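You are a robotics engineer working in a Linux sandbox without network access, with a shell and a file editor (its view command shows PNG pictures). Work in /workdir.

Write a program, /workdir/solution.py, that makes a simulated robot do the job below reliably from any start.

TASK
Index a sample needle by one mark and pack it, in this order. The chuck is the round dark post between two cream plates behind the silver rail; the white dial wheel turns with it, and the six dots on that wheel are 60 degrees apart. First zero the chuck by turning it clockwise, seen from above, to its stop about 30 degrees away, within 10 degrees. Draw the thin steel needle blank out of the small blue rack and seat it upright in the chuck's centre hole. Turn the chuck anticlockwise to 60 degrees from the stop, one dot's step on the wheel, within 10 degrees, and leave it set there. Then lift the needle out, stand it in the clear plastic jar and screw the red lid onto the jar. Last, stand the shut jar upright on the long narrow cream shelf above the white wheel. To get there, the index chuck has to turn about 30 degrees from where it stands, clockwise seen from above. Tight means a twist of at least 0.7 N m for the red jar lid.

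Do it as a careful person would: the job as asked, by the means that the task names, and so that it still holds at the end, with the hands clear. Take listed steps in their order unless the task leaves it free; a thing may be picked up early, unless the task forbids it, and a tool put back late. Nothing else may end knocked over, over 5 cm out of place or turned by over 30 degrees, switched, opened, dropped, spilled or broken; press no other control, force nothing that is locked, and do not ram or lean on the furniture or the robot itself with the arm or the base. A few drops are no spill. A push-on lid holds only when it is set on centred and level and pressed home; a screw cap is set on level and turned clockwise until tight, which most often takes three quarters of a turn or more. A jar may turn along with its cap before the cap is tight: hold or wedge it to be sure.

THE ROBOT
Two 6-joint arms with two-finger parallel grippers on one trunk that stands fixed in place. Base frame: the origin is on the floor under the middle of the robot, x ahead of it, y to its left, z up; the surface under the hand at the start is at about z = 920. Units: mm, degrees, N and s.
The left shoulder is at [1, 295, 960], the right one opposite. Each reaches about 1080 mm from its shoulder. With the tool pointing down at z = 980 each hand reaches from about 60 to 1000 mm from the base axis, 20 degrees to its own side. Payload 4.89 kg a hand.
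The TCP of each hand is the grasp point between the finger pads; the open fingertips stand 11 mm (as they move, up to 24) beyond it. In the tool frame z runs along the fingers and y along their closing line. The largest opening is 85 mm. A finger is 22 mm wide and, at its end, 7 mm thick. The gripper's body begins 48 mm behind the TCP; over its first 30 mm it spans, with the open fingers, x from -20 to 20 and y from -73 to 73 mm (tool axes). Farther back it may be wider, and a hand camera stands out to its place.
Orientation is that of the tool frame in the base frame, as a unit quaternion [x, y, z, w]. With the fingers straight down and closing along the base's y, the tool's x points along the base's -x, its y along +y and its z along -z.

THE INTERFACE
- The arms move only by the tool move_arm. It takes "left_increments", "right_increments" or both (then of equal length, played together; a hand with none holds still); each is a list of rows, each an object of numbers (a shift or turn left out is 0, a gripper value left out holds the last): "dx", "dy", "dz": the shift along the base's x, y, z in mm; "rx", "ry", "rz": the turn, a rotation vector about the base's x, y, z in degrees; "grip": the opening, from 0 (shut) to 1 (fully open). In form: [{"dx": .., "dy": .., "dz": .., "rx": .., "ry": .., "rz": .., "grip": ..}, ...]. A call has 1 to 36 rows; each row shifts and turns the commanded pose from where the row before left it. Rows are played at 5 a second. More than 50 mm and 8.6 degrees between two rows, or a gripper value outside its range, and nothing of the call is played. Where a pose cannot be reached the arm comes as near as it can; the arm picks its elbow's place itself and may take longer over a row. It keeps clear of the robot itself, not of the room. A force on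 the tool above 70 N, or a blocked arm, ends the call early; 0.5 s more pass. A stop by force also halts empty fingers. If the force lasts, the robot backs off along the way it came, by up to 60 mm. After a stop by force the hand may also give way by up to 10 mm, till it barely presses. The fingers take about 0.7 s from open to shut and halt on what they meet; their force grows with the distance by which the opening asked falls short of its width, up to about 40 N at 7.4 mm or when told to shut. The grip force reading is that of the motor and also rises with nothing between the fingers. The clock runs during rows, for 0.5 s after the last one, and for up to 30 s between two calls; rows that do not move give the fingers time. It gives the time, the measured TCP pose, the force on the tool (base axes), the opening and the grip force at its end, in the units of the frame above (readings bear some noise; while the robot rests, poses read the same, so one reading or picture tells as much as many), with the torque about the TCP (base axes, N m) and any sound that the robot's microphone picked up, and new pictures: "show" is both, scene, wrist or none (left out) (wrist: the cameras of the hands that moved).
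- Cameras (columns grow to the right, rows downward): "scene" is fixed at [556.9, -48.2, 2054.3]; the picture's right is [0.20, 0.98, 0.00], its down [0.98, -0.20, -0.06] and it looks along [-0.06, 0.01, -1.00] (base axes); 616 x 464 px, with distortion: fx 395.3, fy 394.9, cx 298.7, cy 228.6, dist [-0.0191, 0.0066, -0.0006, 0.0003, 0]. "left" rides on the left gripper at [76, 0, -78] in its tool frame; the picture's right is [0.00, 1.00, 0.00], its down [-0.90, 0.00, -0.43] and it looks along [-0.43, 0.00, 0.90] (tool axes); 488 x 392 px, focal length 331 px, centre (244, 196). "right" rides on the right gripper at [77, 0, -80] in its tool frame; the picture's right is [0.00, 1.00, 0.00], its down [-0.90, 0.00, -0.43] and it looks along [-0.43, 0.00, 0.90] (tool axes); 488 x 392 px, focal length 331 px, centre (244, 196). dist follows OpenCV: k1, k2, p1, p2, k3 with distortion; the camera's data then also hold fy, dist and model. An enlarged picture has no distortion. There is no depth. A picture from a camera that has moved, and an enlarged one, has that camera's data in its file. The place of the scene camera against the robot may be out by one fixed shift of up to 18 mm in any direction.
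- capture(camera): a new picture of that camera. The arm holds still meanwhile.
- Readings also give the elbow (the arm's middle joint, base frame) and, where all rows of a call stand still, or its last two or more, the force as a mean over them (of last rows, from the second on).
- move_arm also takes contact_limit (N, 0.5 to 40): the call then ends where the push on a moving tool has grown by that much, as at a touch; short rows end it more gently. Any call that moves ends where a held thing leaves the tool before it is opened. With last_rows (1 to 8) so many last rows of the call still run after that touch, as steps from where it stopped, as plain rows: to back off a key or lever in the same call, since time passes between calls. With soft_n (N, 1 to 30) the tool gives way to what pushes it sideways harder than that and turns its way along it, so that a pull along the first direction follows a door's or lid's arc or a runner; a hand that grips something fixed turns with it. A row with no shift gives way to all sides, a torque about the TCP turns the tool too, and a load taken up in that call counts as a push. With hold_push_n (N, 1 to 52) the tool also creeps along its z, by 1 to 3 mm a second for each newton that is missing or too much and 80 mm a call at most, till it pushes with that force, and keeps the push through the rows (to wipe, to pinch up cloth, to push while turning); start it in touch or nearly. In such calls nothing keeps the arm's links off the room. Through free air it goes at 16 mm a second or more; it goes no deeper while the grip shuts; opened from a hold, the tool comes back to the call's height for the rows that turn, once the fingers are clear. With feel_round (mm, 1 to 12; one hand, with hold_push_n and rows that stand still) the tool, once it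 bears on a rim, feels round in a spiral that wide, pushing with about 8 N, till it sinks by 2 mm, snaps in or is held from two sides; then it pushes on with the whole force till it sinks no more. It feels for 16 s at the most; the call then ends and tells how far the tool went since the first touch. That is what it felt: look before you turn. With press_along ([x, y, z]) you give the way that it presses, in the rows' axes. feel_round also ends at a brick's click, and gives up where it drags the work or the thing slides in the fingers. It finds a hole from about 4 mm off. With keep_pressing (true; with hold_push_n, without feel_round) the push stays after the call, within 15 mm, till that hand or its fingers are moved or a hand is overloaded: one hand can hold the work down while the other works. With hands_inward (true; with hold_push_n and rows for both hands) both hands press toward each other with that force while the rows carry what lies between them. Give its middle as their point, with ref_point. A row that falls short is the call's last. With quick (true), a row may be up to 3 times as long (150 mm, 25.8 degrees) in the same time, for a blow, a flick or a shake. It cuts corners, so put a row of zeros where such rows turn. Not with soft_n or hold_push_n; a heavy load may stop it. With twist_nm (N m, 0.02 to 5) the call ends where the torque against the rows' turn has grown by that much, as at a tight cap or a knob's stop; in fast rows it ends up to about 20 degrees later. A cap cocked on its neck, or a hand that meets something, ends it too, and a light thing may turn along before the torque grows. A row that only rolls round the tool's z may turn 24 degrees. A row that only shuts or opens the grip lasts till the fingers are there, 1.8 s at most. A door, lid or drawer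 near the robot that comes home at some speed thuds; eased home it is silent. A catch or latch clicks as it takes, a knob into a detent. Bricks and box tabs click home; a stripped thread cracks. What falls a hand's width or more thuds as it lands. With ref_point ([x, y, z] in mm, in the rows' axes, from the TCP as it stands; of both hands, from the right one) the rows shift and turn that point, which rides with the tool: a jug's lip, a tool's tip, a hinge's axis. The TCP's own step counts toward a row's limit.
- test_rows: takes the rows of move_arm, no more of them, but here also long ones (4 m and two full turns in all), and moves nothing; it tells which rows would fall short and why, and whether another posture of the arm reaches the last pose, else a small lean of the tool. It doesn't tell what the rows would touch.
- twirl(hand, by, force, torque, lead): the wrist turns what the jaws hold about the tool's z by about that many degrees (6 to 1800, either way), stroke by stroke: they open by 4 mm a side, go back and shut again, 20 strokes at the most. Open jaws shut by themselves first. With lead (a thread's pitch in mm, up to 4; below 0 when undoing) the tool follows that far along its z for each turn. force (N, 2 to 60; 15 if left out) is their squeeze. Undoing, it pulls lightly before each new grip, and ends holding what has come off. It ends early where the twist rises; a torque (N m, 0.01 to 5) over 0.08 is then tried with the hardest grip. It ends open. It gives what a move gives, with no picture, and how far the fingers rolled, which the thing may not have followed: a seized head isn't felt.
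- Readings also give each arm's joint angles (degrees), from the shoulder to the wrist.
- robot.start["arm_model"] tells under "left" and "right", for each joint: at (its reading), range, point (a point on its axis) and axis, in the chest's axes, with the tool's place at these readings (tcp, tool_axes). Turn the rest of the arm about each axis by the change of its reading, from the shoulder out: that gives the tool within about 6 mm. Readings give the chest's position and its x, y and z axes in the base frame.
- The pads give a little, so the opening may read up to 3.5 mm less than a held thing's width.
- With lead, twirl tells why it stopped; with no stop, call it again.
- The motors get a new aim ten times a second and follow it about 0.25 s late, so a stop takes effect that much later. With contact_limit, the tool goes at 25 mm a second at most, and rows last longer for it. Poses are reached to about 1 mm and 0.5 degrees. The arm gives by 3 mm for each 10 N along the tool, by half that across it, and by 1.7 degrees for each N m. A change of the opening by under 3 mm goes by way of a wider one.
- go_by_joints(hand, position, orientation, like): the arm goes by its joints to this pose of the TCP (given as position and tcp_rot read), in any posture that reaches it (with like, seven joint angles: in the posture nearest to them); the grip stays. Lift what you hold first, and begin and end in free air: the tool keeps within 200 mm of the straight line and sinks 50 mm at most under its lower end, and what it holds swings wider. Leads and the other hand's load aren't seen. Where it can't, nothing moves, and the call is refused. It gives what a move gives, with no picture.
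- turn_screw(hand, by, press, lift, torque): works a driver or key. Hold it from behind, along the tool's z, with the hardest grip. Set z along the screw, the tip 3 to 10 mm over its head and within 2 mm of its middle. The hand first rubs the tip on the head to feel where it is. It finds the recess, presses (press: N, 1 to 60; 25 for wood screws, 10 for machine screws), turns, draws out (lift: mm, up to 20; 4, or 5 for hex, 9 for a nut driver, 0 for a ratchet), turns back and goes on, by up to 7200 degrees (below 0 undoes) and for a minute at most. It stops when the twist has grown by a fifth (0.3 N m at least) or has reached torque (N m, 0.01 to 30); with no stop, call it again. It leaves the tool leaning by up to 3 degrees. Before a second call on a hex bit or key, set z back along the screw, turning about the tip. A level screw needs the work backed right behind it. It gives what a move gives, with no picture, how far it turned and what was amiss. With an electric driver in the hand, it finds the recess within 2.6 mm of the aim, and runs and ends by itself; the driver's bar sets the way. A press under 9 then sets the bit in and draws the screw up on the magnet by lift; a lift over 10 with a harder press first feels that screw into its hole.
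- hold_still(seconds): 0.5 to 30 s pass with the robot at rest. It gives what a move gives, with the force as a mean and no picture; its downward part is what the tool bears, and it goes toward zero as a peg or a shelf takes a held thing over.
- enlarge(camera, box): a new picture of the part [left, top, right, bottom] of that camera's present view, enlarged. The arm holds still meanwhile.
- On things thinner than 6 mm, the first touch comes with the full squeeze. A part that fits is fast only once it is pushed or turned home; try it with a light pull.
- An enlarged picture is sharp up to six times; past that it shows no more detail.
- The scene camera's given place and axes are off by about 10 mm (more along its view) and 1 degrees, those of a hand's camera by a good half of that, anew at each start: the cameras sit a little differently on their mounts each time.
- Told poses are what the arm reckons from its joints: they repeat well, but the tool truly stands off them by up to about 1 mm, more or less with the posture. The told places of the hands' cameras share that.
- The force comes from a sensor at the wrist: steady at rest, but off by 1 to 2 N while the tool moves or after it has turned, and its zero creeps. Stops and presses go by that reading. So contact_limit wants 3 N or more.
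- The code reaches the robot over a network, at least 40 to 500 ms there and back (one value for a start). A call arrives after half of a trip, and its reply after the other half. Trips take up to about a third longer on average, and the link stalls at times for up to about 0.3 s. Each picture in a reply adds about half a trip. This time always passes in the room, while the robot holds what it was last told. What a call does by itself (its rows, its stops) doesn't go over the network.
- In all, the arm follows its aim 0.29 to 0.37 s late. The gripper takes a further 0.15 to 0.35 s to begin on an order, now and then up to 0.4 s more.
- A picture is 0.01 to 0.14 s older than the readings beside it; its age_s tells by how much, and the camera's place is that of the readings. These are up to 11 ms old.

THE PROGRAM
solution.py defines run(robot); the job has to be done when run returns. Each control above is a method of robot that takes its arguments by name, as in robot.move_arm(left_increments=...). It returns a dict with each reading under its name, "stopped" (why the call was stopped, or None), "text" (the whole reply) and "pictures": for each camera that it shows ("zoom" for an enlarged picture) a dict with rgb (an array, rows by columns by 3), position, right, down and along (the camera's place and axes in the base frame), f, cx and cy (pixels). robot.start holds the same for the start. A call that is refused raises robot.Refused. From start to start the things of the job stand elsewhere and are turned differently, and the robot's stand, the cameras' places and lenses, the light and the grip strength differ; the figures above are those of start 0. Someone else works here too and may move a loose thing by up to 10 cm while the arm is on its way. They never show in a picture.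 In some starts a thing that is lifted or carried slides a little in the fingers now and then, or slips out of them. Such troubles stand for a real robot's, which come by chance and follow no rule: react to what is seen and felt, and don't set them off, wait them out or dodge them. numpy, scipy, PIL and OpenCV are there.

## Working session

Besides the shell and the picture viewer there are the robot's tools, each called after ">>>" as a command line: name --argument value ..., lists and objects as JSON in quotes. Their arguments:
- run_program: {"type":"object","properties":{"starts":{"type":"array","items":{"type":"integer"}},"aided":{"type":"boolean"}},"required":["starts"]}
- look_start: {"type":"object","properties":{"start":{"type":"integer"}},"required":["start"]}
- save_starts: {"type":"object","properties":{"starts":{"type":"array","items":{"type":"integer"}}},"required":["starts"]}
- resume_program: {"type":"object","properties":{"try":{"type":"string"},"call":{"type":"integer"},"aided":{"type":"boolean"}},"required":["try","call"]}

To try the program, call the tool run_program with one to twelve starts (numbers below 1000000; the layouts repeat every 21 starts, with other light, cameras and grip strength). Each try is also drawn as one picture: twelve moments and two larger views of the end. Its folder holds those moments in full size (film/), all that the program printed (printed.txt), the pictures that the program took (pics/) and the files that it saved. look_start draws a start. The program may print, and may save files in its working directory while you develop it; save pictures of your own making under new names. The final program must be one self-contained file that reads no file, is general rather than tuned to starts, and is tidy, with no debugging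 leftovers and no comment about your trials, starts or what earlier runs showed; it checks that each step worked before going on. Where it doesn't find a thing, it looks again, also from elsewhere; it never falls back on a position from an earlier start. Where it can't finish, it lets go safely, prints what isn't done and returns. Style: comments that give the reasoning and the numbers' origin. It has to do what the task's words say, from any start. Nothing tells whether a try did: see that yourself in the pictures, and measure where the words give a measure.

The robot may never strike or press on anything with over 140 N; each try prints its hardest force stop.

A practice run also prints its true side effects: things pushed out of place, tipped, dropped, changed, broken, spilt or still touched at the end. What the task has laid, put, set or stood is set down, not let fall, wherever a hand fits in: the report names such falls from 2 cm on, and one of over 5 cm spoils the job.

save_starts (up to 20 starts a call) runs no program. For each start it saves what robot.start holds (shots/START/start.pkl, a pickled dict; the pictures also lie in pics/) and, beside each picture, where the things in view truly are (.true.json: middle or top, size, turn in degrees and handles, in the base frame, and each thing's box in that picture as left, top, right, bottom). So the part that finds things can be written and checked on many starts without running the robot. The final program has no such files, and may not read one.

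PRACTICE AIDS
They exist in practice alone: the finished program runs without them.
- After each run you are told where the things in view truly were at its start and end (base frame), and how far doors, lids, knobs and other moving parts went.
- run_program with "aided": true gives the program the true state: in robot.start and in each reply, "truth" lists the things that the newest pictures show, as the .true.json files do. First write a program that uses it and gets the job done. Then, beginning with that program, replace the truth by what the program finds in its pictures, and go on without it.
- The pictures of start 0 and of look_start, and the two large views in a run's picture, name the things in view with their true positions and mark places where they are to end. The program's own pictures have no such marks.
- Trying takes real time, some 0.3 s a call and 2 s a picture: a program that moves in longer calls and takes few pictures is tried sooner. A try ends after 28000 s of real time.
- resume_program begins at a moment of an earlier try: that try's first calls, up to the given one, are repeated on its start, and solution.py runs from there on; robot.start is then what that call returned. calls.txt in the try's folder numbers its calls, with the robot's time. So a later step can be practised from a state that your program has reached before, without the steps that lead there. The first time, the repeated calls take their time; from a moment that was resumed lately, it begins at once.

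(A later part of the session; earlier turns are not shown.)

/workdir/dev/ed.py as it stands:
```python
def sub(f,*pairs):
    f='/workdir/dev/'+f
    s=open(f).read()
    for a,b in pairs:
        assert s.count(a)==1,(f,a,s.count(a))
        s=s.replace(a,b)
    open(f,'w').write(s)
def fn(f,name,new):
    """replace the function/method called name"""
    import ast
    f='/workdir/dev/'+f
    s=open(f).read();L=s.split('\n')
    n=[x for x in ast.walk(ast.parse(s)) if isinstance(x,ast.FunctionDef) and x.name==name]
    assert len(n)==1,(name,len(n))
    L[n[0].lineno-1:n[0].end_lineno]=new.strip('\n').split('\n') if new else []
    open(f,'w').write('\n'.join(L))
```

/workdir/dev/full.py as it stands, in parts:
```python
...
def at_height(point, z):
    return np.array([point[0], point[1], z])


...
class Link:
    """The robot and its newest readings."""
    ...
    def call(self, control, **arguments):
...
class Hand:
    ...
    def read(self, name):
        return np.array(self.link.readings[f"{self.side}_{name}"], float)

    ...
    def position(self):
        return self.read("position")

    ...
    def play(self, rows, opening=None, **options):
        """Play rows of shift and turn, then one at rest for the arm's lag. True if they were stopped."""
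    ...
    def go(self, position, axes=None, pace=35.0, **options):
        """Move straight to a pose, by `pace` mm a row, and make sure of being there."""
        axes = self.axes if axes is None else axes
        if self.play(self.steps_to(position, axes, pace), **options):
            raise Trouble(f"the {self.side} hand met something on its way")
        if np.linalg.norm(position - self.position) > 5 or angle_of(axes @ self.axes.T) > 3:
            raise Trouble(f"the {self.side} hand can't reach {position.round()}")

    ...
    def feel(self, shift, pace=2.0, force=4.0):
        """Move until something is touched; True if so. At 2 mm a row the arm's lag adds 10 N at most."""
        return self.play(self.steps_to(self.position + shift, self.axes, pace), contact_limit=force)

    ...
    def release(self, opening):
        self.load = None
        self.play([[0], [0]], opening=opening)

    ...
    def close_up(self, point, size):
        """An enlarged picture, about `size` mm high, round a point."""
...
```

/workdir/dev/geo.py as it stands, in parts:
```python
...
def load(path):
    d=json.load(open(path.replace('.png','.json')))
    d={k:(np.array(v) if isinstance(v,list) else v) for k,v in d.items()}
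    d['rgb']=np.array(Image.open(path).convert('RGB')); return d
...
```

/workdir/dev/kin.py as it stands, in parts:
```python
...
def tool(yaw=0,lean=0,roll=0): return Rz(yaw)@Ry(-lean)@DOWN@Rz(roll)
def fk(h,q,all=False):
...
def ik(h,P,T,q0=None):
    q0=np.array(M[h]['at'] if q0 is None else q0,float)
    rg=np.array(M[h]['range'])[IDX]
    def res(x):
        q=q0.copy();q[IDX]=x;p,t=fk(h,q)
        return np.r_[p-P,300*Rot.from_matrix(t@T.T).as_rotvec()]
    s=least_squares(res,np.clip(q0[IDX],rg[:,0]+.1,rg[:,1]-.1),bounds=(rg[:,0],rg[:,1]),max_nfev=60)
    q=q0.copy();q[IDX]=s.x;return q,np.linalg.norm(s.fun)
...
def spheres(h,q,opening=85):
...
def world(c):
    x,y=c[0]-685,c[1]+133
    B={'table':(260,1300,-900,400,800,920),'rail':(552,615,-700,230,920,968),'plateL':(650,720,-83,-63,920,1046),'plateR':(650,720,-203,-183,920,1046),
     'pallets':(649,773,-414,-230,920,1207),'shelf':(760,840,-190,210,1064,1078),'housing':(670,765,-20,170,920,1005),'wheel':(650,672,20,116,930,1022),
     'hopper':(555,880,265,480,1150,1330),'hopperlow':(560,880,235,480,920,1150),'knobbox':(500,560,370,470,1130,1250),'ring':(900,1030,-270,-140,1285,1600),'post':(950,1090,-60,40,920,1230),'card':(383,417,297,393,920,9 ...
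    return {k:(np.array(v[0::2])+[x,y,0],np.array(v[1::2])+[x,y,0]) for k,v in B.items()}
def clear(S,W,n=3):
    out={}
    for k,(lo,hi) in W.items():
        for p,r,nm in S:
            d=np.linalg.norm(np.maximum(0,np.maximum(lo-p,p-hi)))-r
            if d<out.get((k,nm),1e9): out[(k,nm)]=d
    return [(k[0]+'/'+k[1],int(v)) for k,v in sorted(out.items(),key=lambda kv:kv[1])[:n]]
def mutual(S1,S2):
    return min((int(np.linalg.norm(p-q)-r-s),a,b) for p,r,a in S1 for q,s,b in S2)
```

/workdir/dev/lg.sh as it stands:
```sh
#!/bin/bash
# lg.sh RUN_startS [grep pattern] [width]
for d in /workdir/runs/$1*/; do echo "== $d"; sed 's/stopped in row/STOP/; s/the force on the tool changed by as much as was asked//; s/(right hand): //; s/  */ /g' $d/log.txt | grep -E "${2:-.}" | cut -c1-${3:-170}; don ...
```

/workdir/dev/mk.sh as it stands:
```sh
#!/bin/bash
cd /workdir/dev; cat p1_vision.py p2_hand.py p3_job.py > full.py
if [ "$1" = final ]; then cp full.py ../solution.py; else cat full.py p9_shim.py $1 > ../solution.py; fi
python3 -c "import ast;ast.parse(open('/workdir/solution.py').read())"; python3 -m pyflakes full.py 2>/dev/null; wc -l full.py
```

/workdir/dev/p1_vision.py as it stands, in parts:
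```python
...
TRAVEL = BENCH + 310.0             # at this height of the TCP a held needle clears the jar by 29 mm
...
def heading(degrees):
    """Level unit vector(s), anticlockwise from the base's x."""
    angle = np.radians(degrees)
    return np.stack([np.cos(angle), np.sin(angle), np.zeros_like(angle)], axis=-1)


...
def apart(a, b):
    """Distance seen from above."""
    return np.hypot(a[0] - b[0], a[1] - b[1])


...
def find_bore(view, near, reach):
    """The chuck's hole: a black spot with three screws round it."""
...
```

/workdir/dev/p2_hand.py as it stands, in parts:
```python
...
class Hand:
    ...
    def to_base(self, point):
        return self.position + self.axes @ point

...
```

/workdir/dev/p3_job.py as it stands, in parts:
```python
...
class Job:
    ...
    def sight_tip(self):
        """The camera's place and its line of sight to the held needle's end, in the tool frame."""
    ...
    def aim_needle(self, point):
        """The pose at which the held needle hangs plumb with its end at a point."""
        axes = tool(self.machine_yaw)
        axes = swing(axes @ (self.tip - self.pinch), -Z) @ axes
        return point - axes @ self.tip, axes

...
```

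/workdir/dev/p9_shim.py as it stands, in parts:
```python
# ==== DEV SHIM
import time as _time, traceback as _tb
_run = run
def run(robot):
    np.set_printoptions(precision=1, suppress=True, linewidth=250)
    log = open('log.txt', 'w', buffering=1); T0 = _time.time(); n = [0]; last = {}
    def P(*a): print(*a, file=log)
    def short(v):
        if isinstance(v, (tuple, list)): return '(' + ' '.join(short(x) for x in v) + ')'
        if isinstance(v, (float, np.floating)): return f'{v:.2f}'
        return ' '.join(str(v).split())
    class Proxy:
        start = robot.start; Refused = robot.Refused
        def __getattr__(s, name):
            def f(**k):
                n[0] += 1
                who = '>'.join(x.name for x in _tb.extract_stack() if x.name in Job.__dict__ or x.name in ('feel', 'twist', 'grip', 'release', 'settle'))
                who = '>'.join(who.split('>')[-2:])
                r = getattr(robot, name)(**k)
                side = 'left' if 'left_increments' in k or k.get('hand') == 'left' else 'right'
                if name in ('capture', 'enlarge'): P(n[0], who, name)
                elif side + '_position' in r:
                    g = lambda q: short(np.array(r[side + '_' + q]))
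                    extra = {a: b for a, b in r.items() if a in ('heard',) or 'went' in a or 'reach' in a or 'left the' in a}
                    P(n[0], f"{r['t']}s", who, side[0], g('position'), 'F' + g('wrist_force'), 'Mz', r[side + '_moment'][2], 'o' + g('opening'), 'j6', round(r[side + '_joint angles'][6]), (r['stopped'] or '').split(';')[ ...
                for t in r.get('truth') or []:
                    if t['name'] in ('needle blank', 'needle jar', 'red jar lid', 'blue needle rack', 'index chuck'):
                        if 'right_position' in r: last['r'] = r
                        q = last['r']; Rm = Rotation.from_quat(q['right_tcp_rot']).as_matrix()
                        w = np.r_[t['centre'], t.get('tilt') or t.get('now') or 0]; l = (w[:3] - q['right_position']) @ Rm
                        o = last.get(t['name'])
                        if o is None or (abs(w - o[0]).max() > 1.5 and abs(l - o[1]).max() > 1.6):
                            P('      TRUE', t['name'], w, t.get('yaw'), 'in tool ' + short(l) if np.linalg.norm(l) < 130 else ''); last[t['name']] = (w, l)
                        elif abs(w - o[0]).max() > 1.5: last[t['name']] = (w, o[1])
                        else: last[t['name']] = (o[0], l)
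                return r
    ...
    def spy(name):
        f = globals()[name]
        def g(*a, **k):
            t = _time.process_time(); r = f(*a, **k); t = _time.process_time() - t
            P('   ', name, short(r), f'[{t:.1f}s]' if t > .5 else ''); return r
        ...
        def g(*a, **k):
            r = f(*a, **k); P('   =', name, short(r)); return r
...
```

```bash
cd /workdir/dev && ./lg.sh 011 "stand_needle_in_jar>release" 140 | grep -v ==; ./lg.sh 011_start3 | sed -n '/= sight_tip/,/seat_needle>release/p' | grep -v "enlarge" | sed 's/F\[.*j6//'; cat > k6.py <<'E'
from kin import *
np.set_printoptions(precision=0,suppress=True,linewidth=200)
q=np.array([-45,-40,0,125,-10,-90,0.]);P,T=fk('left',q);print(P,T[:,2]*100)
for G,yaw in (([332,76,1171],-43),([394,56,1171],-41)):
  q=np.array([-45,-40,0,125,-10,-90,0.]);w=Rot.from_matrix(tool(yaw,83,180)@T.T).as_rotvec()
  for f in np.linspace(0,1,6):
    q,e=ik('left',P+(G-P)*f,Rot.from_rotvec(w*f).as_matrix()@T,q);print(round(f,1),q,round(e),end=' | ')
  print()
for q in ([-45,-40,0,125,-10,-90,0],[0,-45,0,115,10,-90,0],[0,-50,0,120,10,-90,0],[0,-55,0,110,25,-90,0],[-45,-50,0,115,15,-90,0],[0,-40,0,125,-25,-90,0],[0,-45,0,115,-10,-90,0]):
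    P,T,p,a=fk('left',np.array(q,float),True);print(q,P,T[:,2]*100,'elbow',p[3],'w',p[4],p[5],clear(spheres('left',np.array(q,float)),world((685,-183)),1))
E
python3 k6.py
```

```text
95 154.8s stand_needle_in_jar>release r [ 485. -1. 1063.1] F[-0.3 0.5 0.4] Mz 0.02 o6.3 j6 32 
95 161.5s stand_needle_in_jar>release r [ 359.4 30.2 1066.7] F[-0.3 -0.4 6.1] Mz 0.02 o9.7 j6 42 
95 169.0s stand_needle_in_jar>release r [ 398.2 14.9 1062.7] F[-0.4 0.1 -0.4] Mz 0.01 o0.4 j6 38 
95 205.0s stand_needle_in_jar>release r [ 326.7 -66.2 1062.5] F[-0.2 -0.2 -0.1] Mz 0.0 o8.0 j6 36 
107 179.2s stand_needle_in_jar>release r [ 334.4 -26.6 1062.3] F[-0.5 0. 0.6] Mz -0.01 o8.1 j6 39 
95 180.4s stand_needle_in_jar>release r [ 488.2 -179.5 1064.3] F[-1. 0.7 -0.1] Mz 0.0 o7.3 j6 14 
 = sight_tip ([ 75.6 -3.5 -79.6] [-138.2 5.6 390.1])
43 71.2s persist>seat_needle r [ 685.2 -184.2 1229.6]  9 
44 72.7s persist>seat_needle r [ 684.8 -183.6 1189.6]  9 
 find_bore [ 684.6 -183.7 1039. ] 
46 74.2s seat_needle>settle r [ 684.8 -183.6 1189.6]  9 
47 75.3s seat_needle>settle r [ 684.8 -183.6 1189.6]  9 
48 76.5s seat_needle>settle r [ 684.8 -183.6 1189.6]  9 
49 77.6s seat_needle>settle r [ 685.5 -184.3 1189.7]  9 
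50 80.8s seat_needle>feel r [ 685.2 -184. 1171.2]  9 STOP 12 
51 82.2s persist>seat_needle r [ 685.3 -184.1 1179. ]  9 
52 83.3s persist>seat_needle r [ 685.1 -183.9 1189.6]  9 
 find_bore [ 684.7 -183.7 1039. ] 
54 86.7s seat_needle>feel r [ 685.2 -183.3 1171.3]  9 STOP 13 
55 88.0s persist>seat_needle r [ 685.2 -183.2 1179.3]  9 
56 89.2s persist>seat_needle r [ 685. -184.7 1188.9]  9 
 find_bore [ 684.4 -183.9 1039. ] 
58 90.7s seat_needle>settle r [ 685.1 -183.5 1188.8]  9 
59 91.8s seat_needle>settle r [ 685.1 -183.6 1188.8]  9 
60 93.0s seat_needle>settle r [ 685.1 -183.6 1188.8]  9 
61 94.1s seat_needle>settle r [ 684.4 -184.2 1188.8]  9 
62 101.5s seat_needle>feel r [ 684.8 -184.1 1131.3]  9 STOP 34 
63 103.2s seat_needle>release r [ 684.8 -184.1 1131.3]  9 
[ 402.  572. 1199.] [70. 70. -9.]
0.0 [-45. -40.   0. 125. -10. -90.   0.] 0 | 0.2 [-63. -58.   0. 129. -26. -56.  -4.] 5 | 0.4 [-40. -58.   0. 129. -25. -62.  -4.] 15 | 0.6 [-28. -58.   0. 130. -26. -55.  -5.] 5 | 0.8 [  6. -44.   0. 128. -13. -71.  -3.] 0 | 1.0 [ 21. -32.   0. 125.  -4. -68.  -3.] 0 | 
0.0 [-45. -40.   0. 125. -10. -90.   0.] 0 | 0.2 [-44. -50.   0. 128. -18. -74.  -2.] 0 | 0.4 [-27. -50.   0. 128. -18. -74.  -2.] 0 | 0.6 [ -2. -42.   0. 127. -11. -81.  -1.] 0 | 0.8 [ 13. -33.   0. 125.  -5. -79.  -2.] 0 | 1.0 [ 22. -22.   0. 120.   1. -71.  -2.] 0 | 
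[-45, -40, 0, 125, -10, -90, 0] [ 402.  572. 1199.] [70. 70. -9.] elbow [-128.  222. 1286.] w [ 148.  498. 1320.] [ 238.  408. 1320.] [('table/upper', 51)]
[0, -45, 0, 115, 10, -90, 0] [ 387.  286. 1429.] [87.  0. 50.] elbow [-241.  413. 1260.] w [ 128.  413. 1395.] [ 128.  286. 1394.] [('table/upper', 145)]
[0, -50, 0, 120, 10, -90, 0] [ 362.  286. 1402.] [87.  0. 50.] elbow [-266.  413. 1233.] w [ 103.  413. 1367.] [ 103.  286. 1367.] [('table/upper', 145)]
[0, -55, 0, 110, 25, -90, 0] [ 241.  286. 1588.] [50.  0. 87.] elbow [-288.  413. 1204.] w [  33.  413. 1429.] [  33.  286. 1429.] [('table/upper', 145)]
[-45, -50, 0, 115, 15, -90, 0] [ 352.  523. 1478.] [54. 54. 64.] elbow [-165.  185. 1233.] w [  86.  436. 1399.] [ 176.  346. 1399.] [('table/upper', 51)]
[0, -40, 0, 125, -25, -90, 0] [ 371.  286. 1143.] [ 94.   0. -34.] elbow [-213.  413. 1286.] w [ 177.  413. 1320.] [ 177.  286. 1320.] [('knobbox/finger', 115)]
[0, -45, 0, 115, -10, -90, 0] [ 384.  286. 1338.] [98.  0. 17.] elbow [-241.  413. 1260.] w [ 128.  413. 1395.] [ 128.  286. 1394.] [('knobbox/finger', 130)]
```

```bash
cd /workdir/dev && cat > k7.py <<'E'
from kin import *
np.set_printoptions(precision=0,suppress=True,linewidth=200)
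W=world((685,-183))
for j in (-45,-30,-15,0,20,45):
    q=np.array([j,-46,0,118,-12,-90,0.]);P,T,p,a=fk('left',q,True);S=spheres('left',q)
    print(j,P,T[:,2]*100,clear(S,W,2),'pole',min(int(np.hypot(s[0][0]+118,s[0][1]-22)-s[1]) for s in S))
for r in (460,500,600,750):
  for b in (-20,-35,-50,-65):
    J=np.array([0,295,920])+r*np.array([np.cos(np.radians(b)),np.sin(np.radians(b)),0])
    if not 290<J[0]<545: continue
    q=np.array([-b,-46,0,118,-12,-90,0.]);A=tool(b-8,83,180);worst=0;mc=(999,);wx=999
    qr,e=ik('right',J+[50,0,250],tool(0));SR=spheres('right',qr,51)
    for G in (J+[0,0,240]-90*A[:,2],J+[0,0,96]-70*A[:,2],J+[0,0,96]-10*A[:,2]):
        P,T=fk('left',q);w=Rot.from_matrix(A@T.T).as_rotvec()
        for f in np.linspace(.2,1,5):
            q,e=ik('left',P+(G-P)*f,Rot.from_rotvec(w*f).as_matrix()@T,q);worst=max(worst,e);mc=min(mc,mutual(spheres('left',q),SR));wx=min(wx,164-q[3])
    A=tool(np.degrees(np.arctan2(J[1]+295,J[0]))/2,45);out=[]
    for G in (J+[0,0,180]-70*A[:,2],J+[0,0,110]-70*A[:,2],J+[0,0,110]):
        qr,e=ik('right',G,A,qr);out.append((round(e),round(qr[3])))
    print(J[:2],round(worst),round(wx),mc,q,out,qr,clear(spheres('right',qr),W,1))
E
python3 k7.py
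cat > x1.py <<'E'

def run(robot):
    np.set_printoptions(precision=1, suppress=True, linewidth=250)
    h=Hand(Link(robot),'right');p=h.position
    h.go(at_height(p,1078),pace=5)
    def op(o):
        h.link.call('move_arm',right_increments=[{'grip':o/85,'dz':.01}]);s=[float(h.read('opening'))]
        for i in range(4): h.link.call('hold_still',seconds=.5);s.append(float(h.read('opening')))
        return s
    for o in (7.5,10,13,17):
        s=op(o);t=h.feel(at_height(p,1058)-h.position,pace=1,force=3);print(o,s,t,h.position,h.read('opening'),h.read('wrist_force'))
        op(0);h.go(at_height(p,1085),pace=3)
        print([t['centre'] for t in h.link.readings['truth'] if t['name']=='needle jar'])
E
cat full.py x1.py > ../solution.py; grep "draw_needle>grip" ../runs/011_start18/log.txt | cut -c1-50
```

```text
-45 [ 380.  550. 1302.] [70. 70. 10.] [('table/upper', 51), ('knobbox/finger', 112)] pole 41
-30 [ 403.  463. 1302.] [86. 50. 10.] [('knobbox/finger', 75), ('table/upper', 78)] pole 49
-15 [ 402.  373. 1302.] [96. 26. 10.] [('knobbox/finger', 84), ('table/upper', 111)] pole 123
0 [ 378.  286. 1302.] [99.  0. 10.] [('knobbox/finger', 117), ('table/upper', 145)] pole 202
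20 [ 313.  185. 1302.] [ 93. -34.  10.] [('knobbox/finger', 188), ('table/upper', 192)] pole 239
45 [ 190.  100. 1302.] [ 70. -70.  10.] [('table/upper', 242), ('knobbox/finger', 318)] pole 219
[432. 138.] 0 16 (60, 'finger', 'cam') [ 11. -18.   0. 142.  26. -73.  -2.] [(0, 104), (0, 111), (0, 109)] [ 52.  17.   0. 109. 167. 110.  22.] [('card/finger', 68)]
[377.  31.] 0 20 (68, 'finger', 'finger') [ 27. -12.   0. 138.  29. -74.  -2.] [(0, 119), (0, 127), (0, 127)] [ 50.   3.   0. 127. 171. 110.  22.] [('table/finger', 94)]
[296. -57.] 0 23 (52, 'finger', 'finger') [ 41.  -7.   0. 134.  30. -73.  -2.] [(0, 130), (0, 139), (0, 141)] [ 51. -14.   0. 141. 167. 112.  24.] [('table/finger', 94)]
[470. 124.] 0 20 (75, 'finger', 'cam') [ 12. -11.   0. 137.  29. -74.  -2.] [(0, 103), (0, 110), (0, 107)] [ 48.  18.   0. 107. 167. 109.  20.] [('rail/finger', 79)]
[410.   8.] 0 24 (68, 'finger', 'finger') [ 28.  -5.   0. 132.  30. -75.  -2.] [(0, 120), (0, 127), (0, 127)] [ 45.   3.   0. 127. 171. 108.  19.] [('table/finger', 94)]
[321. -88.] 0 28 (52, 'finger', 'finger') [ 42.  -1.   0. 128.  30. -74.  -2.] [(0, 131), (0, 140), (0, 143)] [ 45. -17.   0. 143. 168. 110.  21.] [('table/finger', 94)]
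[491. -49.] 0 37 (68, 'finger', 'finger') [ 30.   9.   0. 118.  30. -77.  -2.] [(0, 120), (0, 127), (0, 126)] [ 33.   4.   0. 126. 173. 104.  14.] [('rail/finger', 67)]
[ 386. -165.] 0 42 (52, 'finger', 'finger') [ 44.  13.   0. 113.  29. -76.  -2.] [(0, 134), (0, 143), (0, 146)] [ 26. -21.   0. 146. 169. 102.  12.] [('table/finger', 94)]
[ 482. -280.] 0 47 (52, 'finger', 'finger') [ 46.  30.   0.  87.  20. -78.  -2.] [(0, 134), (0, 144), (0, 145)] [  1. -18.   0. 145. 172.  90.  -0.] [('rail/finger', 81)]
[ 317. -385.] 0 47 (37, 'finger', 'finger') [ 59.  34.   0.  81.  18. -76.  -2.] [(46, 137), (46, 147), (24, 151)] [-54. -90.   0. 151.  96.  62. -37.] [('table/upper', 38)]
38 64.6s draw_needle>grip r [ 416.7 169. 1058.7] F
79 140.8s draw_needle>grip r [ 734.1 -182.9 1131.8
```

>>> resume_program --try "011_start13" --call 94 --aided true

```text
start 13: the program crashed; ended at 159 s after 0 calls; force stops 0; side effects: blank is still touched; picture: runs/012_start13/film.png
truly, at the start (base frame, mm): index chuck middle [685.0, -133.0, 1006.0], turned to 30.0 degrees (shut 0.0, open 240.0); needle blank middle [366.0, 117.0, 986.0], turned -90.0 degrees; index chuck bore top [685.0, -133.0, 1000.0], turned -60.0 degrees; needle jar middle [359.0, 29.0, 994.0], turned -105.0 degrees; narrow feed shelf top [800.0, 10.0, 1078.0], turned -90.0 degrees; blue needle rack middle [400.0, 119.0, 942.0], turned 0.0 degrees; banded card pack middle [402.0, 345.0, 957.0], turned -90.0 degrees; red jar lid middle [380.0, -150.0, 927.0], turned -90.0 degrees; card holder middle [400.0, 345.0, 950.0], turned -90.0 degrees; needle pallet middle [711.0, -322.0, 1196.0], turned -90.0 degrees; needle pallet middle [710.0, -321.0, 1176.0], turned -91.0 degrees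; needle pallet middle [711.0, -323.0, 1155.0], turned -90.0 degrees; white index wheel middle [654.0, 68.0, 975.0], turned to 30.0 degrees (shut 0.0, open 240.0); needle pallet middle [710.0, -322.0, 1135.0], turned -90.0 degrees; needle pallet middle [711.0, -321.0, 1114.0], turned -91.0 degrees
truly, at the end (base frame, mm): index chuck middle [685.0, -133.0, 1006.0], turned to 60.6 degrees (shut 0.0, open 240.0); needle blank middle [358.0, 30.0, 991.0], turned -58.0 degrees; index chuck bore top [685.0, -133.0, 1000.0], turned -29.0 degrees; needle jar middle [359.0, 29.0, 994.0], turned -105.0 degrees; narrow feed shelf top [800.0, 10.0, 1078.0], turned -90.0 degrees; blue needle rack middle [400.0, 119.0, 942.0], turned 0.0 degrees; red jar lid middle [380.0, -150.0, 927.0], turned -90.0 degrees; white index wheel middle [654.0, 68.0, 975.0], turned to 60.6 degrees (shut 0.0, open 240.0); banded card pack middle [402.0, 345.0, 957.0], turned -90.0 degrees; card holder middle [400.0, 345.0, 950.0], turned -90.0 degrees
truly, parts that move: index chuck turns from 0 (shut) to 240 (open) degrees: 30 at the start, 0.3 to 60.6 on the way, 60.6 at the end; white index wheel turns from 0 (shut) to 240 (open) degrees: 30 at the start, 0.3 to 60.6 on the way, 60.6 at the end
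Traceback (most recent call last):
  File "solution.py", line 1003, in run
    h=Hand(Link(robot),'right');p=h.position
  File "solution.py", line 404, in __init__
    picture = link.robot.start["pictures"][side]
              ~~~~~~~~~~~~~~~~~~~~~~~~~~~~^^^^^^
KeyError: 'right'
```

```bash
cd /workdir/dev && sed -i "s/    h=Hand(Link(robot),'right');p=h.position/    robot.start['pictures']=robot.capture(camera='right')['pictures'];h=Hand(Link(robot),'right');p=h.position/" x1.py && cat full.py x1.py > ../solution.py; wc -l p1_vision.py p2_hand.py p3_job.py
```

```text
  377 p1_vision.py
  138 p2_hand.py
  484 p3_job.py
  999 total
```

>>> resume_program --try "011_start13" --call 94 --aided true

```text
start 13: the program ran to its end; ended at 224 s after 50 calls; force stops 0; side effects: none; picture: runs/013_start13/film.png
truly, at the start (base frame, mm): index chuck middle [685.0, -133.0, 1006.0], turned to 30.0 degrees (shut 0.0, open 240.0); needle blank middle [366.0, 117.0, 986.0], turned -90.0 degrees; index chuck bore top [685.0, -133.0, 1000.0], turned -60.0 degrees; needle jar middle [359.0, 29.0, 994.0], turned -105.0 degrees; narrow feed shelf top [800.0, 10.0, 1078.0], turned -90.0 degrees; blue needle rack middle [400.0, 119.0, 942.0], turned 0.0 degrees; banded card pack middle [402.0, 345.0, 957.0], turned -90.0 degrees; red jar lid middle [380.0, -150.0, 927.0], turned -90.0 degrees; card holder middle [400.0, 345.0, 950.0], turned -90.0 degrees; needle pallet middle [711.0, -322.0, 1196.0], turned -90.0 degrees; needle pallet middle [710.0, -321.0, 1176.0], turned -91.0 degrees; needle pallet middle [711.0, -323.0, 1155.0], turned -90.0 degrees; white index wheel middle [654.0, 68.0, 975.0], turned to 30.0 degrees (shut 0.0, open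 240.0); needle pallet middle [710.0, -322.0, 1135.0], turned -90.0 degrees; needle pallet middle [711.0, -321.0, 1114.0], turned -91.0 degrees
truly, at the end (base frame, mm): index chuck middle [685.0, -133.0, 1006.0], turned to 60.6 degrees (shut 0.0, open 240.0); needle blank middle [348.0, 27.0, 983.0], turned -60.0 degrees; index chuck bore top [685.0, -133.0, 1000.0], turned -29.0 degrees; needle jar middle [359.0, 29.0, 994.0], turned -104.0 degrees; narrow feed shelf top [800.0, 10.0, 1078.0], turned -90.0 degrees; blue needle rack middle [400.0, 119.0, 942.0], turned 0.0 degrees; red jar lid middle [380.0, -150.0, 927.0], turned -90.0 degrees; white index wheel middle [654.0, 68.0, 975.0], turned to 60.6 degrees (shut 0.0, open 240.0); banded card pack middle [402.0, 345.0, 957.0], turned -90.0 degrees; card holder middle [400.0, 345.0, 950.0], turned -90.0 degrees
truly, parts that move: index chuck turns from 0 (shut) to 240 (open) degrees: 30 at the start, 30 to 60.6 on the way, 60.6 at the end; white index wheel turns from 0 (shut) to 240 (open) degrees: 30 at the start, 30 to 60.6 on the way, 60.6 at the end
7.5 [8.0, 8.0, 8.0, 8.0, 8.0] True [ 359.6   30.1 1059.2] 7.6 [-0.2  0.3  0.1]
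[[359.0, 29.0, 994.0]]
10 [10.1, 10.1, 10.1, 10.1, 10.1] True [ 359.8   30.3 1082. ] 9.1 [ 0.2 -0.1  0. ]
[[359.0, 29.0, 994.0]]
13 [12.3, 12.3, 12.3, 12.3, 12.3] True [ 359.8   30.3 1085.4] 12.3 [-0.2  0.3  1.2]
[[359.0, 29.0, 994.0]]
17 [16.7, 16.7, 16.7, 16.7, 16.7] True [ 359.8   30.4 1084.8] 16.7 [ 0.1 -0.4  0.1]
[[359.0, 29.0, 994.0]]
```

```bash
cd /workdir/dev && grep move_arm -B1 ../runs/013_start13/calls.txt | tail -36 | grep -v '^--' | tr '\n' ';'; python3 - <<'E'
import geo,glob
f=sorted(glob.glob('/workdir/runs/013_start13/film/*'));print(len(f))
E
cat > x1.py <<'E'

def run(robot):
    np.set_printoptions(precision=1, suppress=True, linewidth=250)
    robot.start['pictures']=robot.capture(camera='right')['pictures'];h=Hand(Link(robot),'right');p=h.position
    def jar(): return [(t['centre'],t['tilt']) for t in h.link.readings['truth'] if t['name']=='needle jar']
    for o in (9,11,14):
        h.go(at_height(p,1080 if o==9 else 1095),pace=5);h.release(o);h.go(at_height(p,1095),pace=5);out=[]
        for z in range(1092,1058,-3):
            h.play([[0,0,-3]]);out.append(f"{h.position[2]:.0f}:{h.read('opening')}/{h.read('wrist_force')[2]}")
            if h.read('wrist_force')[2]>4: break
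        print(o,*out,jar())
        h.release(0)
E
cat full.py x1.py > ../solution.py
```

```text
93 152.9 s move_arm;94 159.4 s move_arm;95 159.5 s capture;96 161.1 s move_arm;97 162.7 s move_arm;101 167.1 s hold_still;102 171.9 s move_arm;103 173.2 s move_arm;107 177.6 s hold_still;108 180.3 s move_arm;109 181.9 s move_arm;113 186.2 s hold_still;114 188.3 s move_arm;115 189.7 s move_arm;119 194.1 s hold_still;120 195.4 s move_arm;121 196.7 s move_arm;125 201.2 s hold_still;126 202.5 s move_arm;127 203.8 s move_arm;131 208.2 s hold_still;132 209.3 s move_arm;133 210.7 s move_arm;137 215.1 s hold_still;138 216.4 s move_arm;139 218.0 s move_arm;143 222.3 s hold_still;144 223.5 s move_arm;12
```

>>> resume_program --try "011_start13" --call 94 --aided true

```text
start 13: the program ran to its end; ended at 195 s after 27 calls; force stops 0; side effects: needle jar is still touched; picture: runs/014_start13/film.png
truly, at the start (base frame, mm): index chuck middle [685.0, -133.0, 1006.0], turned to 30.0 degrees (shut 0.0, open 240.0); needle blank middle [366.0, 117.0, 986.0], turned -90.0 degrees; index chuck bore top [685.0, -133.0, 1000.0], turned -60.0 degrees; needle jar middle [359.0, 29.0, 994.0], turned -105.0 degrees; narrow feed shelf top [800.0, 10.0, 1078.0], turned -90.0 degrees; blue needle rack middle [400.0, 119.0, 942.0], turned 0.0 degrees; banded card pack middle [402.0, 345.0, 957.0], turned -90.0 degrees; red jar lid middle [380.0, -150.0, 927.0], turned -90.0 degrees; card holder middle [400.0, 345.0, 950.0], turned -90.0 degrees; needle pallet middle [711.0, -322.0, 1196.0], turned -90.0 degrees; needle pallet middle [710.0, -321.0, 1176.0], turned -91.0 degrees; needle pallet middle [711.0, -323.0, 1155.0], turned -90.0 degrees; white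 index wheel middle [654.0, 68.0, 975.0], turned to 30.0 degrees (shut 0.0, open 240.0); needle pallet middle [710.0, -322.0, 1135.0], turned -90.0 degrees; needle pallet middle [711.0, -321.0, 1114.0], turned -91.0 degrees
truly, at the end (base frame, mm): index chuck middle [685.0, -133.0, 1006.0], turned to 60.6 degrees (shut 0.0, open 240.0); needle blank middle [357.0, 38.0, 985.0], turned -60.0 degrees; index chuck bore top [685.0, -133.0, 1000.0], turned -29.0 degrees; needle jar middle [359.0, 26.0, 995.0], turned -105.0 degrees; narrow feed shelf top [800.0, 10.0, 1078.0], turned -90.0 degrees; blue needle rack middle [400.0, 119.0, 942.0], turned 0.0 degrees; red jar lid middle [380.0, -150.0, 927.0], turned -90.0 degrees; white index wheel middle [654.0, 68.0, 975.0], turned to 60.6 degrees (shut 0.0, open 240.0); banded card pack middle [402.0, 345.0, 957.0], turned -90.0 degrees; card holder middle [400.0, 345.0, 950.0], turned -90.0 degrees
truly, parts that move: index chuck turns from 0 (shut) to 240 (open) degrees: 30 at the start, 30 to 60.6 on the way, 60.6 at the end; white index wheel turns from 0 (shut) to 240 (open) degrees: 30 at the start, 30 to 60.6 on the way, 60.6 at the end
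9 1092:9.1/-0.2 1089:9.1/-0.6 1086:9.1/0.4 1083:9.1/0.0 1080:9.1/-0.2 1079:9.1/4.8 [([359.0, 30.0, 994.0], 0)]
11 1092:10.8/0.0 1089:10.8/0.0 1086:10.8/-0.2 1085:10.8/5.5 [([359.0, 30.0, 994.0], 0)]
14 1092:14.1/-0.3 1089:14.1/-0.1 1086:14.1/0.0 1086:14.1/6.1 [([359.0, 29.0, 994.0], 0)]
```

```bash
cd /workdir/dev && cat > x1.py <<'E'

def run(robot):
    robot.start['pictures']=robot.capture(camera='right')['pictures'];h=Hand(Link(robot),'right');p=h.position
    for o in (4.5,5.5,6.5,7.5,4.5,5.5,7,7.5):
        t=h.link.readings['t']
        h.link.call('move_arm',right_increments=[{'grip':o/85,'dz':.01}],left_increments=[{'dz':1}]);s=[(round(h.link.readings['t']-t,1),float(h.read('opening')))]
        for i in range(4): h.link.call('move_arm',left_increments=[{'dz':0}]);s.append((round(h.link.readings['t']-t,1),float(h.read('opening'))))
        h.release(0);print(o,*s,h.read('opening'))
E
cat full.py x1.py > ../solution.py
```

```text
(no output)
```

>>> resume_program --try "011_start18" --call 38 --aided true

```text
start 18: the program ran to its end; ended at 125 s after 49 calls; force stops 0; side effects: blank is still touched; picture: runs/015_start18/film.png
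truly, at the start (base frame, mm): index chuck middle [735.0, -183.0, 1006.0], turned to 30.0 degrees (shut 0.0, open 240.0); needle blank middle [416.0, 174.0, 986.0], turned -90.0 degrees; index chuck bore top [735.0, -183.0, 1000.0], turned -60.0 degrees; needle jar middle [399.0, 15.0, 994.0], turned 65.0 degrees; narrow feed shelf top [850.0, -40.0, 1078.0], turned -90.0 degrees; blue needle rack middle [450.0, 176.0, 942.0], turned 0.0 degrees; banded card pack middle [452.0, 295.0, 957.0], turned -90.0 degrees; card holder middle [450.0, 295.0, 950.0], turned -90.0 degrees; red jar lid middle [430.0, -200.0, 927.0], turned -90.0 degrees; white index wheel middle [704.0, 18.0, 975.0], turned to 30.0 degrees (shut 0.0, open 240.0)
truly, at the end (base frame, mm): index chuck middle [735.0, -183.0, 1006.0], turned to 0.6 degrees (shut 0.0, open 240.0); needle blank middle [417.0, 174.0, 986.0], turned -91.0 degrees; index chuck bore top [735.0, -183.0, 1000.0], turned -89.0 degrees; needle jar middle [399.0, 15.0, 994.0], turned 65.0 degrees; narrow feed shelf top [850.0, -40.0, 1078.0], turned -90.0 degrees; blue needle rack middle [451.0, 176.0, 942.0], turned 0.0 degrees; banded card pack middle [452.0, 295.0, 957.0], turned -90.0 degrees; card holder middle [450.0, 295.0, 950.0], turned -90.0 degrees; white index wheel middle [704.0, 18.0, 975.0], turned to 0.6 degrees (shut 0.0, open 240.0); red jar lid middle [430.0, -200.0, 927.0], turned -90.0 degrees
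truly, parts that move: index chuck turns from 0 (shut) to 240 (open) degrees: 30 at the start, 0.6 to 30.5 on the way, 0.6 at the end; white index wheel turns from 0 (shut) to 240 (open) degrees: 30 at the start, 0.6 to 30.5 on the way, 0.6 at the end
4.5 (1.9, 3.3) (2.9, 3.3) (3.9, 3.3) (4.9, 3.3) (5.9, 3.3) 3.3
5.5 (1.6, 4.8) (2.6, 4.8) (3.6, 4.8) (4.6, 4.8) (5.6, 4.8) 3.3
6.5 (1.6, 6.7) (2.6, 6.7) (3.6, 6.7) (4.6, 6.7) (5.6, 6.7) 3.3
7.5 (1.6, 8.1) (2.6, 8.1) (3.6, 8.1) (4.6, 8.1) (5.6, 8.1) 3.3
4.5 (1.6, 3.3) (2.6, 3.3) (3.6, 3.3) (4.7, 3.3) (5.6, 3.3) 3.3
5.5 (1.6, 5.2) (2.6, 5.2) (3.6, 5.2) (4.6, 5.2) (5.6, 5.2) 3.3
7 (1.7, 6.3) (2.6, 6.3) (3.7, 6.3) (4.7, 6.3) (5.7, 6.3) 3.3
7.5 (1.6, 8.1) (2.6, 8.1) (3.6, 8.1) (4.6, 8.1) (5.6, 8.1) 3.3
```

```bash
cd /workdir/dev && ./lg.sh 011_start18 "^9[4-6] " ; cat > x1.py <<'E'

def run(robot):
    robot.start['pictures']=robot.capture(camera='right')['pictures'];h=Hand(Link(robot),'right');p=h.position
    for o in (5.5,6.6,6.6,7.5,5.5,6):
        t=h.link.readings['t']
        h.release(o);s=[(round(h.link.readings['t']-t,1),float(h.read('opening')))]
        for i in range(3): h.link.call('hold_still',seconds=.5);s.append((round(h.link.readings['t']-t,1),float(h.read('opening'))))
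        h.release(0);h.play([[0,0,1]]);h.play([[0,0,-1]]);print(o,*s,h.read('opening'))
E
cat full.py x1.py > ../solution.py
```

```text
== /workdir/runs/011_start18/
94 166.7s stand_needle_in_jar>feel r [ 398.3 14.9 1062.5] F[-0.4 -0.2 -0.1] Mz 0.01 o3.3 j6 38 
95 169.0s stand_needle_in_jar>release r [ 398.2 14.9 1062.7] F[-0.4 0.1 -0.4] Mz 0.01 o0.4 j6 38 
96 172.0s persist>stand_needle_in_jar r [ 398.2 14.2 1138. ] F[-0.7 -0.4 -0.2] Mz -0.01 o5.5 j6 38 
```

>>> resume_program --try "011_start18" --call 38 --aided true

```text
start 18: the program ran to its end; ended at 124 s after 43 calls; force stops 0; side effects: blank is still touched; picture: runs/016_start18/film.png
truly, at the start (base frame, mm): index chuck middle [735.0, -183.0, 1006.0], turned to 30.0 degrees (shut 0.0, open 240.0); needle blank middle [416.0, 174.0, 986.0], turned -90.0 degrees; index chuck bore top [735.0, -183.0, 1000.0], turned -60.0 degrees; needle jar middle [399.0, 15.0, 994.0], turned 65.0 degrees; narrow feed shelf top [850.0, -40.0, 1078.0], turned -90.0 degrees; blue needle rack middle [450.0, 176.0, 942.0], turned 0.0 degrees; banded card pack middle [452.0, 295.0, 957.0], turned -90.0 degrees; card holder middle [450.0, 295.0, 950.0], turned -90.0 degrees; red jar lid middle [430.0, -200.0, 927.0], turned -90.0 degrees; white index wheel middle [704.0, 18.0, 975.0], turned to 30.0 degrees (shut 0.0, open 240.0)
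truly, at the end (base frame, mm): index chuck middle [735.0, -183.0, 1006.0], turned to 0.6 degrees (shut 0.0, open 240.0); needle blank middle [417.0, 174.0, 986.0], turned -90.0 degrees; index chuck bore top [735.0, -183.0, 1000.0], turned -89.0 degrees; needle jar middle [399.0, 15.0, 994.0], turned 65.0 degrees; narrow feed shelf top [850.0, -40.0, 1078.0], turned -90.0 degrees; blue needle rack middle [451.0, 176.0, 942.0], turned 0.0 degrees; banded card pack middle [452.0, 295.0, 957.0], turned -90.0 degrees; card holder middle [450.0, 295.0, 950.0], turned -90.0 degrees; white index wheel middle [704.0, 18.0, 975.0], turned to 0.6 degrees (shut 0.0, open 240.0); red jar lid middle [430.0, -200.0, 927.0], turned -90.0 degrees
truly, parts that move: index chuck turns from 0 (shut) to 240 (open) degrees: 30 at the start, 0.6 to 30 on the way, 0.6 at the end; white index wheel turns from 0 (shut) to 240 (open) degrees: 30 at the start, 0.6 to 30 on the way, 0.6 at the end
5.5 (2.3, 6.3) (3.4, 6.3) (4.6, 6.3) (5.8, 6.3) 3.3
6.6 (2.0, 7.0) (3.2, 7.0) (4.4, 7.0) (5.6, 7.0) 3.3
6.6 (2.0, 5.9) (3.2, 5.9) (4.3, 5.9) (5.5, 5.9) 3.3
7.5 (2.0, 8.1) (3.2, 8.1) (4.4, 8.1) (5.6, 8.1) 3.3
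5.5 (2.0, 4.8) (3.2, 4.8) (4.4, 4.8) (5.6, 4.8) 3.3
6 (2.0, 6.3) (3.2, 6.3) (4.4, 6.3) (5.6, 6.3) 3.3
```

```bash
cd /workdir/dev && cat > x1.py <<'E'

def run(robot):
    robot.start['pictures']=robot.capture(camera='right')['pictures'];h=Hand(Link(robot),'right');p=h.position
    def st(): return f"{h.link.readings['t']-t:.1f}:{h.read('opening')}/{h.read('wrist_force')[2]}/g{h.read('grip_force')}"
    for o in (6.6,5.5,7.5,6.6,5,7):
        t=h.link.readings['t']
        h.link.call('move_arm',right_increments=[{'grip':o/85,'dz':.3}]);s=[st()]
        for i in range(3): h.link.call('hold_still',seconds=.5);s.append(st())
        h.play([[0,0,-.3]]);h.release(0);print(o,*s,st(),[(t['centre'],t['tilt']) for t in h.link.readings['truth'] if t['name'] in('needle jar','needle blank')])
    h.close_up(at_height(p,1055),60)
E
cat full.py x1.py > ../solution.py
```

```text
(no output)
```

>>> resume_program --try "011_start13" --call 94 --aided true

```text
start 13: the program ran to its end; ended at 207 s after 38 calls; force stops 0; side effects: none; picture: runs/017_start13/film.png
truly, at the start (base frame, mm): index chuck middle [685.0, -133.0, 1006.0], turned to 30.0 degrees (shut 0.0, open 240.0); needle blank middle [366.0, 117.0, 986.0], turned -90.0 degrees; index chuck bore top [685.0, -133.0, 1000.0], turned -60.0 degrees; needle jar middle [359.0, 29.0, 994.0], turned -105.0 degrees; narrow feed shelf top [800.0, 10.0, 1078.0], turned -90.0 degrees; blue needle rack middle [400.0, 119.0, 942.0], turned 0.0 degrees; banded card pack middle [402.0, 345.0, 957.0], turned -90.0 degrees; red jar lid middle [380.0, -150.0, 927.0], turned -90.0 degrees; card holder middle [400.0, 345.0, 950.0], turned -90.0 degrees; needle pallet middle [711.0, -322.0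, 1196.0], turned -90.0 degrees; needle pallet middle [710.0, -321.0, 1176.0], turned -91.0 degrees; needle pallet middle [711.0, -323.0, 1155.0], turned -90.0 degrees; white index wheel middle [654.0, 68.0, 975.0], turned to 30.0 degrees (shut 0.0, open 240.0); needle pallet middle [710.0, -322.0, 1135.0], turned -90.0 degrees; needle pallet middle [711.0, -321.0, 1114.0], turned -91.0 degrees
truly, at the end (base frame, mm): index chuck middle [685.0, -133.0, 1006.0], turned to 60.6 degrees (shut 0.0, open 240.0); needle blank middle [368.0, 27.0, 983.0], turned -59.0 degrees; index chuck bore top [685.0, -133.0, 1000.0], turned -29.0 degrees; needle jar middle [358.0, 30.0, 994.0], turned -104.0 degrees; narrow feed shelf top [800.0, 10.0, 1078.0], turned -90.0 degrees; blue needle rack middle [400.0, 119.0, 942.0], turned 0.0 degrees; red jar lid middle [380.0, -150.0, 927.0], turned -90.0 degrees; white index wheel middle [654.0, 68.0, 975.0], turned to 60.6 degrees (shut 0.0, open 240.0); banded card pack middle [402.0, 345.0, 957.0], turned -90.0 degrees; card holder middle [400.0, 345.0, 950.0], turned -90.0 degrees
truly, parts that move: index chuck turns from 0 (shut) to 240 (open) degrees: 30 at the start, 30 to 60.6 on the way, 60.6 at the end; white index wheel turns from 0 (shut) to 240 (open) degrees: 30 at the start, 30 to 60.6 on the way, 60.6 at the end
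6.6 1.9:3.2/3.1/g4.7 3.0:7.6/0.1/g0.1 4.1:7.6/-0.2/g0.0 5.2:7.6/0.0/g0.1 8.1:0.0/0.2/g35.7 [([368.0, 27.0, 983.0], 11), ([358.0, 30.0, 994.0], 0)]
5.5 2.1:4.4/0.1/g0.1 3.2:4.4/0.1/g0.0 4.3:4.4/-0.1/g0.1 5.4:4.4/0.0/g0.0 8.3:0.0/0.0/g35.4 [([368.0, 27.0, 983.0], 11), ([358.0, 30.0, 994.0], 0)]
7.5 1.4:8.0/0.0/g0.1 2.4:8.0/0.1/g0.0 3.5:8.0/0.1/g0.2 4.6:8.0/0.5/g0.1 7.5:0.0/0.6/g35.2 [([368.0, 27.0, 983.0], 11), ([358.0, 30.0, 994.0], 0)]
6.6 1.8:6.1/0.6/g0.1 2.9:6.1/0.2/g0.0 4.0:6.1/0.7/g0.1 5.1:6.1/0.5/g0.0 7.7:0.0/-0.1/g35.1 [([368.0, 27.0, 983.0], 11), ([358.0, 30.0, 994.0], 0)]
5 1.4:6.1/-0.2/g0.1 2.5:6.1/-0.2/g0.2 3.6:6.1/-0.1/g0.0 4.6:6.1/-0.3/g0.0 7.6:0.0/-0.5/g35.0 [([368.0, 27.0, 983.0], 11), ([358.0, 30.0, 994.0], 0)]
7 2.0:7.6/0.0/g0.0 3.1:7.6/-0.3/g0.1 4.2:7.6/-0.2/g0.1 5.3:7.6/-0.3/g0.0 8.2:0.0/-0.4/g35.5 [([368.0, 27.0, 983.0], 11), ([358.0, 30.0, 994.0], 0)]
```

```bash
cd /workdir/dev && ./lg.sh 011_start3 "fit_mount|find_rail|sight_needle \(|^(38|39|40) " | tail -7; python3 - <<'E'
from ed import *
fn('p2_hand.py','settle','''
    def settle(self, point, target):
        """Bring a point of the tool frame plumb over a target. The joints stick within about 0.4 mm."""
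        for _ in range(4):
            if apart(self.to_base(point), target) > 0.4:
                self.play([0.8 * at_height(target - self.to_base(point), 0)])
''')
sub('p9_shim.py',('''                r = getattr(robot, name)(**k)
''','''                if JOBS:
                    j = JOBS[0]
                    states[n[0] - 1] = _pk.dumps(({a: b for a, b in j.__dict__.items() if a not in ('left', 'right', 'seen')}, {f.__name__: v for f, v in j.seen.items()},
                        [{a: b for a, b in h.__dict__.items() if a not in ('link', 'camera')} for h in (j.left, j.right)]))
                    _pk.dump(states, open('state.pkl', 'wb'))
                r = getattr(robot, name)(**k)
'''),
("import time as _time, traceback as _tb\n_run = run\n","""import time as _time, traceback as _tb, pickle as _pk, functools as _ft
_run = run; JOBS = []; states = {}; RESUME = None; SKIP = ()
_init = Job.__init__
def _jinit(s, robot):
    if RESUME:
        robot.start['pictures'] = {c: robot.capture(camera=c)['pictures'][c] for c in ('left', 'right')}
        for k, v in _pk.load(open('/workdir/shots/0/start.pkl', 'rb')).items(): robot.start.setdefault(k, v)
    _init(s, robot)
    if RESUME and RESUME[0]:
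        a, seen, hs = _pk.loads(_pk.load(open(f'/workdir/runs/{RESUME[0]}/state.pkl', 'rb'))[RESUME[1]])
        s.__dict__.update(a); s.seen = {globals()[k]: v for k, v in seen.items()}; s.left.__dict__.update(hs[0]); s.right.__dict__.update(hs[1])
    for k in SKIP: setattr(s, k, lambda: None)
    JOBS.append(s)
Job.__init__ = _jinit
"""),
("        def g(*a, **k):\n            t =","        @_ft.wraps(f)\n        def g(*a, **k):\n            t ="),
("n = [0]","n = [RESUME[1] if RESUME else 0]"),
("x.name in Job.__dict__ or","x.name in Job.__dict__ and x.name != 'persist' or"))
E
cat > x1.py <<'E'

RESUME=(None,40)
def _run(robot):
    j=Job(robot);h=j.right;h.mount=np.array(MOUNT);j.machine_yaw=0;j.rail=np.array([596,-183,965.]);j.pinch=np.array([0,0,18.5]);j.tip=np.array([0,0,132.2]);bore=np.array([684.8,-183.7,1039])
    eye,sight=j.sight_tip();j.tip=eye+sight*(j.tip[2]-eye[2])/sight[2];print(j.tip)
    h.go(at_height(bore,TRAVEL));h.go(*j.aim_needle(bore+18*Z));bore=find_bore(h.close_up(bore,60),bore,4);h.play([[0,0,-16]])
    out=[]
    for r in (.6,1.2):
      for a in range(0,360,45):
        h.play([bore+r*heading(a)+2*Z-h.to_base(j.tip)]);e0=h.to_base(j.tip)-bore
        h.play([[0,0,-1]]*4);e=h.to_base(j.tip)-bore;F=h.read('wrist_force');out.append(f"{e0[:2]}{e}{'MISS' if F[2]>3 else 'in'}")
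        if r==.6 and a in(0,180): h.close_up(bore,30)
        h.play([[0,0,4]])
    print(*out,sep='\n')
MOUNT=[0,0,0,0,0,0]
E
./mk.sh x1.py
```

```text
 fit_mount ([-3. -0.1 -0.1 -0.2 -0.2 -0.3] [ 684.8 -183.8 1038.5] 0.08) 
 find_rail [ 598.8 -183.8 965. ] 
 = sight_needle ([414.2 98.3 965. ] [ 0. -0. 1.])
38 61.7s draw_needle>grip r [ 418.4 95.3 1058.1] F[ 0.1 0.2 -1.1] Mz 0.0 o3.2 j6 -3 
39 64.7s take_needle_from_rack>draw_needle r [ 420.4 94.1 1103.6] F[-0.7 -0.2 0.6] Mz -0.04 o3.2 j6 -3 
40 66.5s seat_needle>sight_tip r [ 419.8 94.3 1229.7] F[-1.1 -1. 0.5] Mz 0.0 o3.2 j6 -2 
 = sight_needle ([ 684.9 -184.8 1039. ] [0. 0. 1.])
999 full.py
```

>>> resume_program --try "011_start3" --call 40 --aided true

```text
start 3: the program crashed; ended at 67 s after 1 calls; force stops 0; side effects: blank is still touched; picture: runs/018_start3/film.png
truly, at the start (base frame, mm): index chuck middle [685.0, -183.0, 1006.0], turned to 30.0 degrees (shut 0.0, open 240.0); needle blank middle [415.0, 98.0, 986.0], turned -90.0 degrees; index chuck bore top [685.0, -183.0, 1000.0], turned -60.0 degrees; needle jar middle [334.0, -26.0, 994.0], turned 120.0 degrees; narrow feed shelf top [800.0, -40.0, 1078.0], turned -90.0 degrees; needle pallet middle [711.0, -372.0, 1196.0], turned -90.0 degrees; needle pallet middle [710.0, -371.0, 1176.0], turned -91.0 degrees; blue needle rack middle [449.0, 100.0, 942.0], turned 0.0 degrees; red jar lid middle [380.0, -200.0, 927.0], turned -90.0 degrees; needle pallet middle [711.0, -373.0, 1155.0], turned -90.0 degrees; needle pallet middle [710.0, -372.0, 1135.0], turned -90.0 degrees; needle pallet middle [711.0, -371.0, 1114.0], turned -91.0 degrees; needle pallet middle [710.0, -373.0, 1094.0], turned -90.0 degrees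; needle pallet middle [711.0, -372.0, 1073.0], turned -90.0 degrees; needle pallet middle [710.0, -371.0, 1053.0], turned -91.0 degrees; banded card pack middle [402.0, 295.0, 957.0], turned -90.0 degrees
truly, at the end (base frame, mm): index chuck middle [685.0, -183.0, 1006.0], turned to 0.5 degrees (shut 0.0, open 240.0); needle blank middle [420.0, 94.0, 1157.0], turned -90.0 degrees; index chuck bore top [685.0, -183.0, 1000.0], turned -89.0 degrees; needle jar middle [334.0, -26.0, 994.0], turned 120.0 degrees; narrow feed shelf top [800.0, -40.0, 1078.0], turned -90.0 degrees; blue needle rack middle [449.0, 100.0, 942.0], turned 0.0 degrees; banded card pack middle [402.0, 295.0, 957.0], turned -90.0 degrees; white index wheel middle [654.0, 18.0, 975.0], turned to 0.5 degrees (shut 0.0, open 240.0); card holder middle [400.0, 295.0, 950.0], turned -90.0 degrees; red jar lid middle [380.0, -200.0, 927.0], turned -90.0 degrees
truly, parts that move: index chuck turns from 0 (shut) to 240 (open) degrees: 30 at the start, 0.5 to 30 on the way, 0.5 at the end; white index wheel turns from 0 (shut) to 240 (open) degrees: 30 at the start, 0.5 to 30 on the way, 0.5 at the end
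Traceback (most recent call last):
  File "solution.py", line 1074, in run
    try: _run(Proxy())
         ~~~~^^^^^^^^^
  File "solution.py", line 1079, in _run
    j=Job(robot);h=j.right;h.mount=np.array(MOUNT);j.machine_yaw=0;j.rail=np.array([596,-183,965.]);j.pinch=np.array([0,0,18.5]);j.tip=np.array([0,0,132.2]);bore=np.array([684.8,-183.7,1039])
  File "solution.py", line 1008, in _jinit
    robot.start['pictures'] = {c: robot.capture(camera=c)['pictures'][c] for c in ('left', 'right')}
                                  ~~~~~~~~~~~~~^^^^^^^^^^
  File "solution.py", line 1047, in f
    q = last['r']; Rm = Rotation.from_quat(q['right_tcp_rot']).as_matrix()
        ~~~~^^^^^
KeyError: 'r'
```

```bash
cd /workdir/dev && sed -i "s/last = {}/last = {'r': robot.start}/" p9_shim.py && sed -i 's/MOUNT=\[0,0,0,0,0,0\]/MOUNT=[-3,-.1,-.1,-.2,-.2,-.3]/' x1.py && ./mk.sh x1.py
```

```text
999 full.py
```

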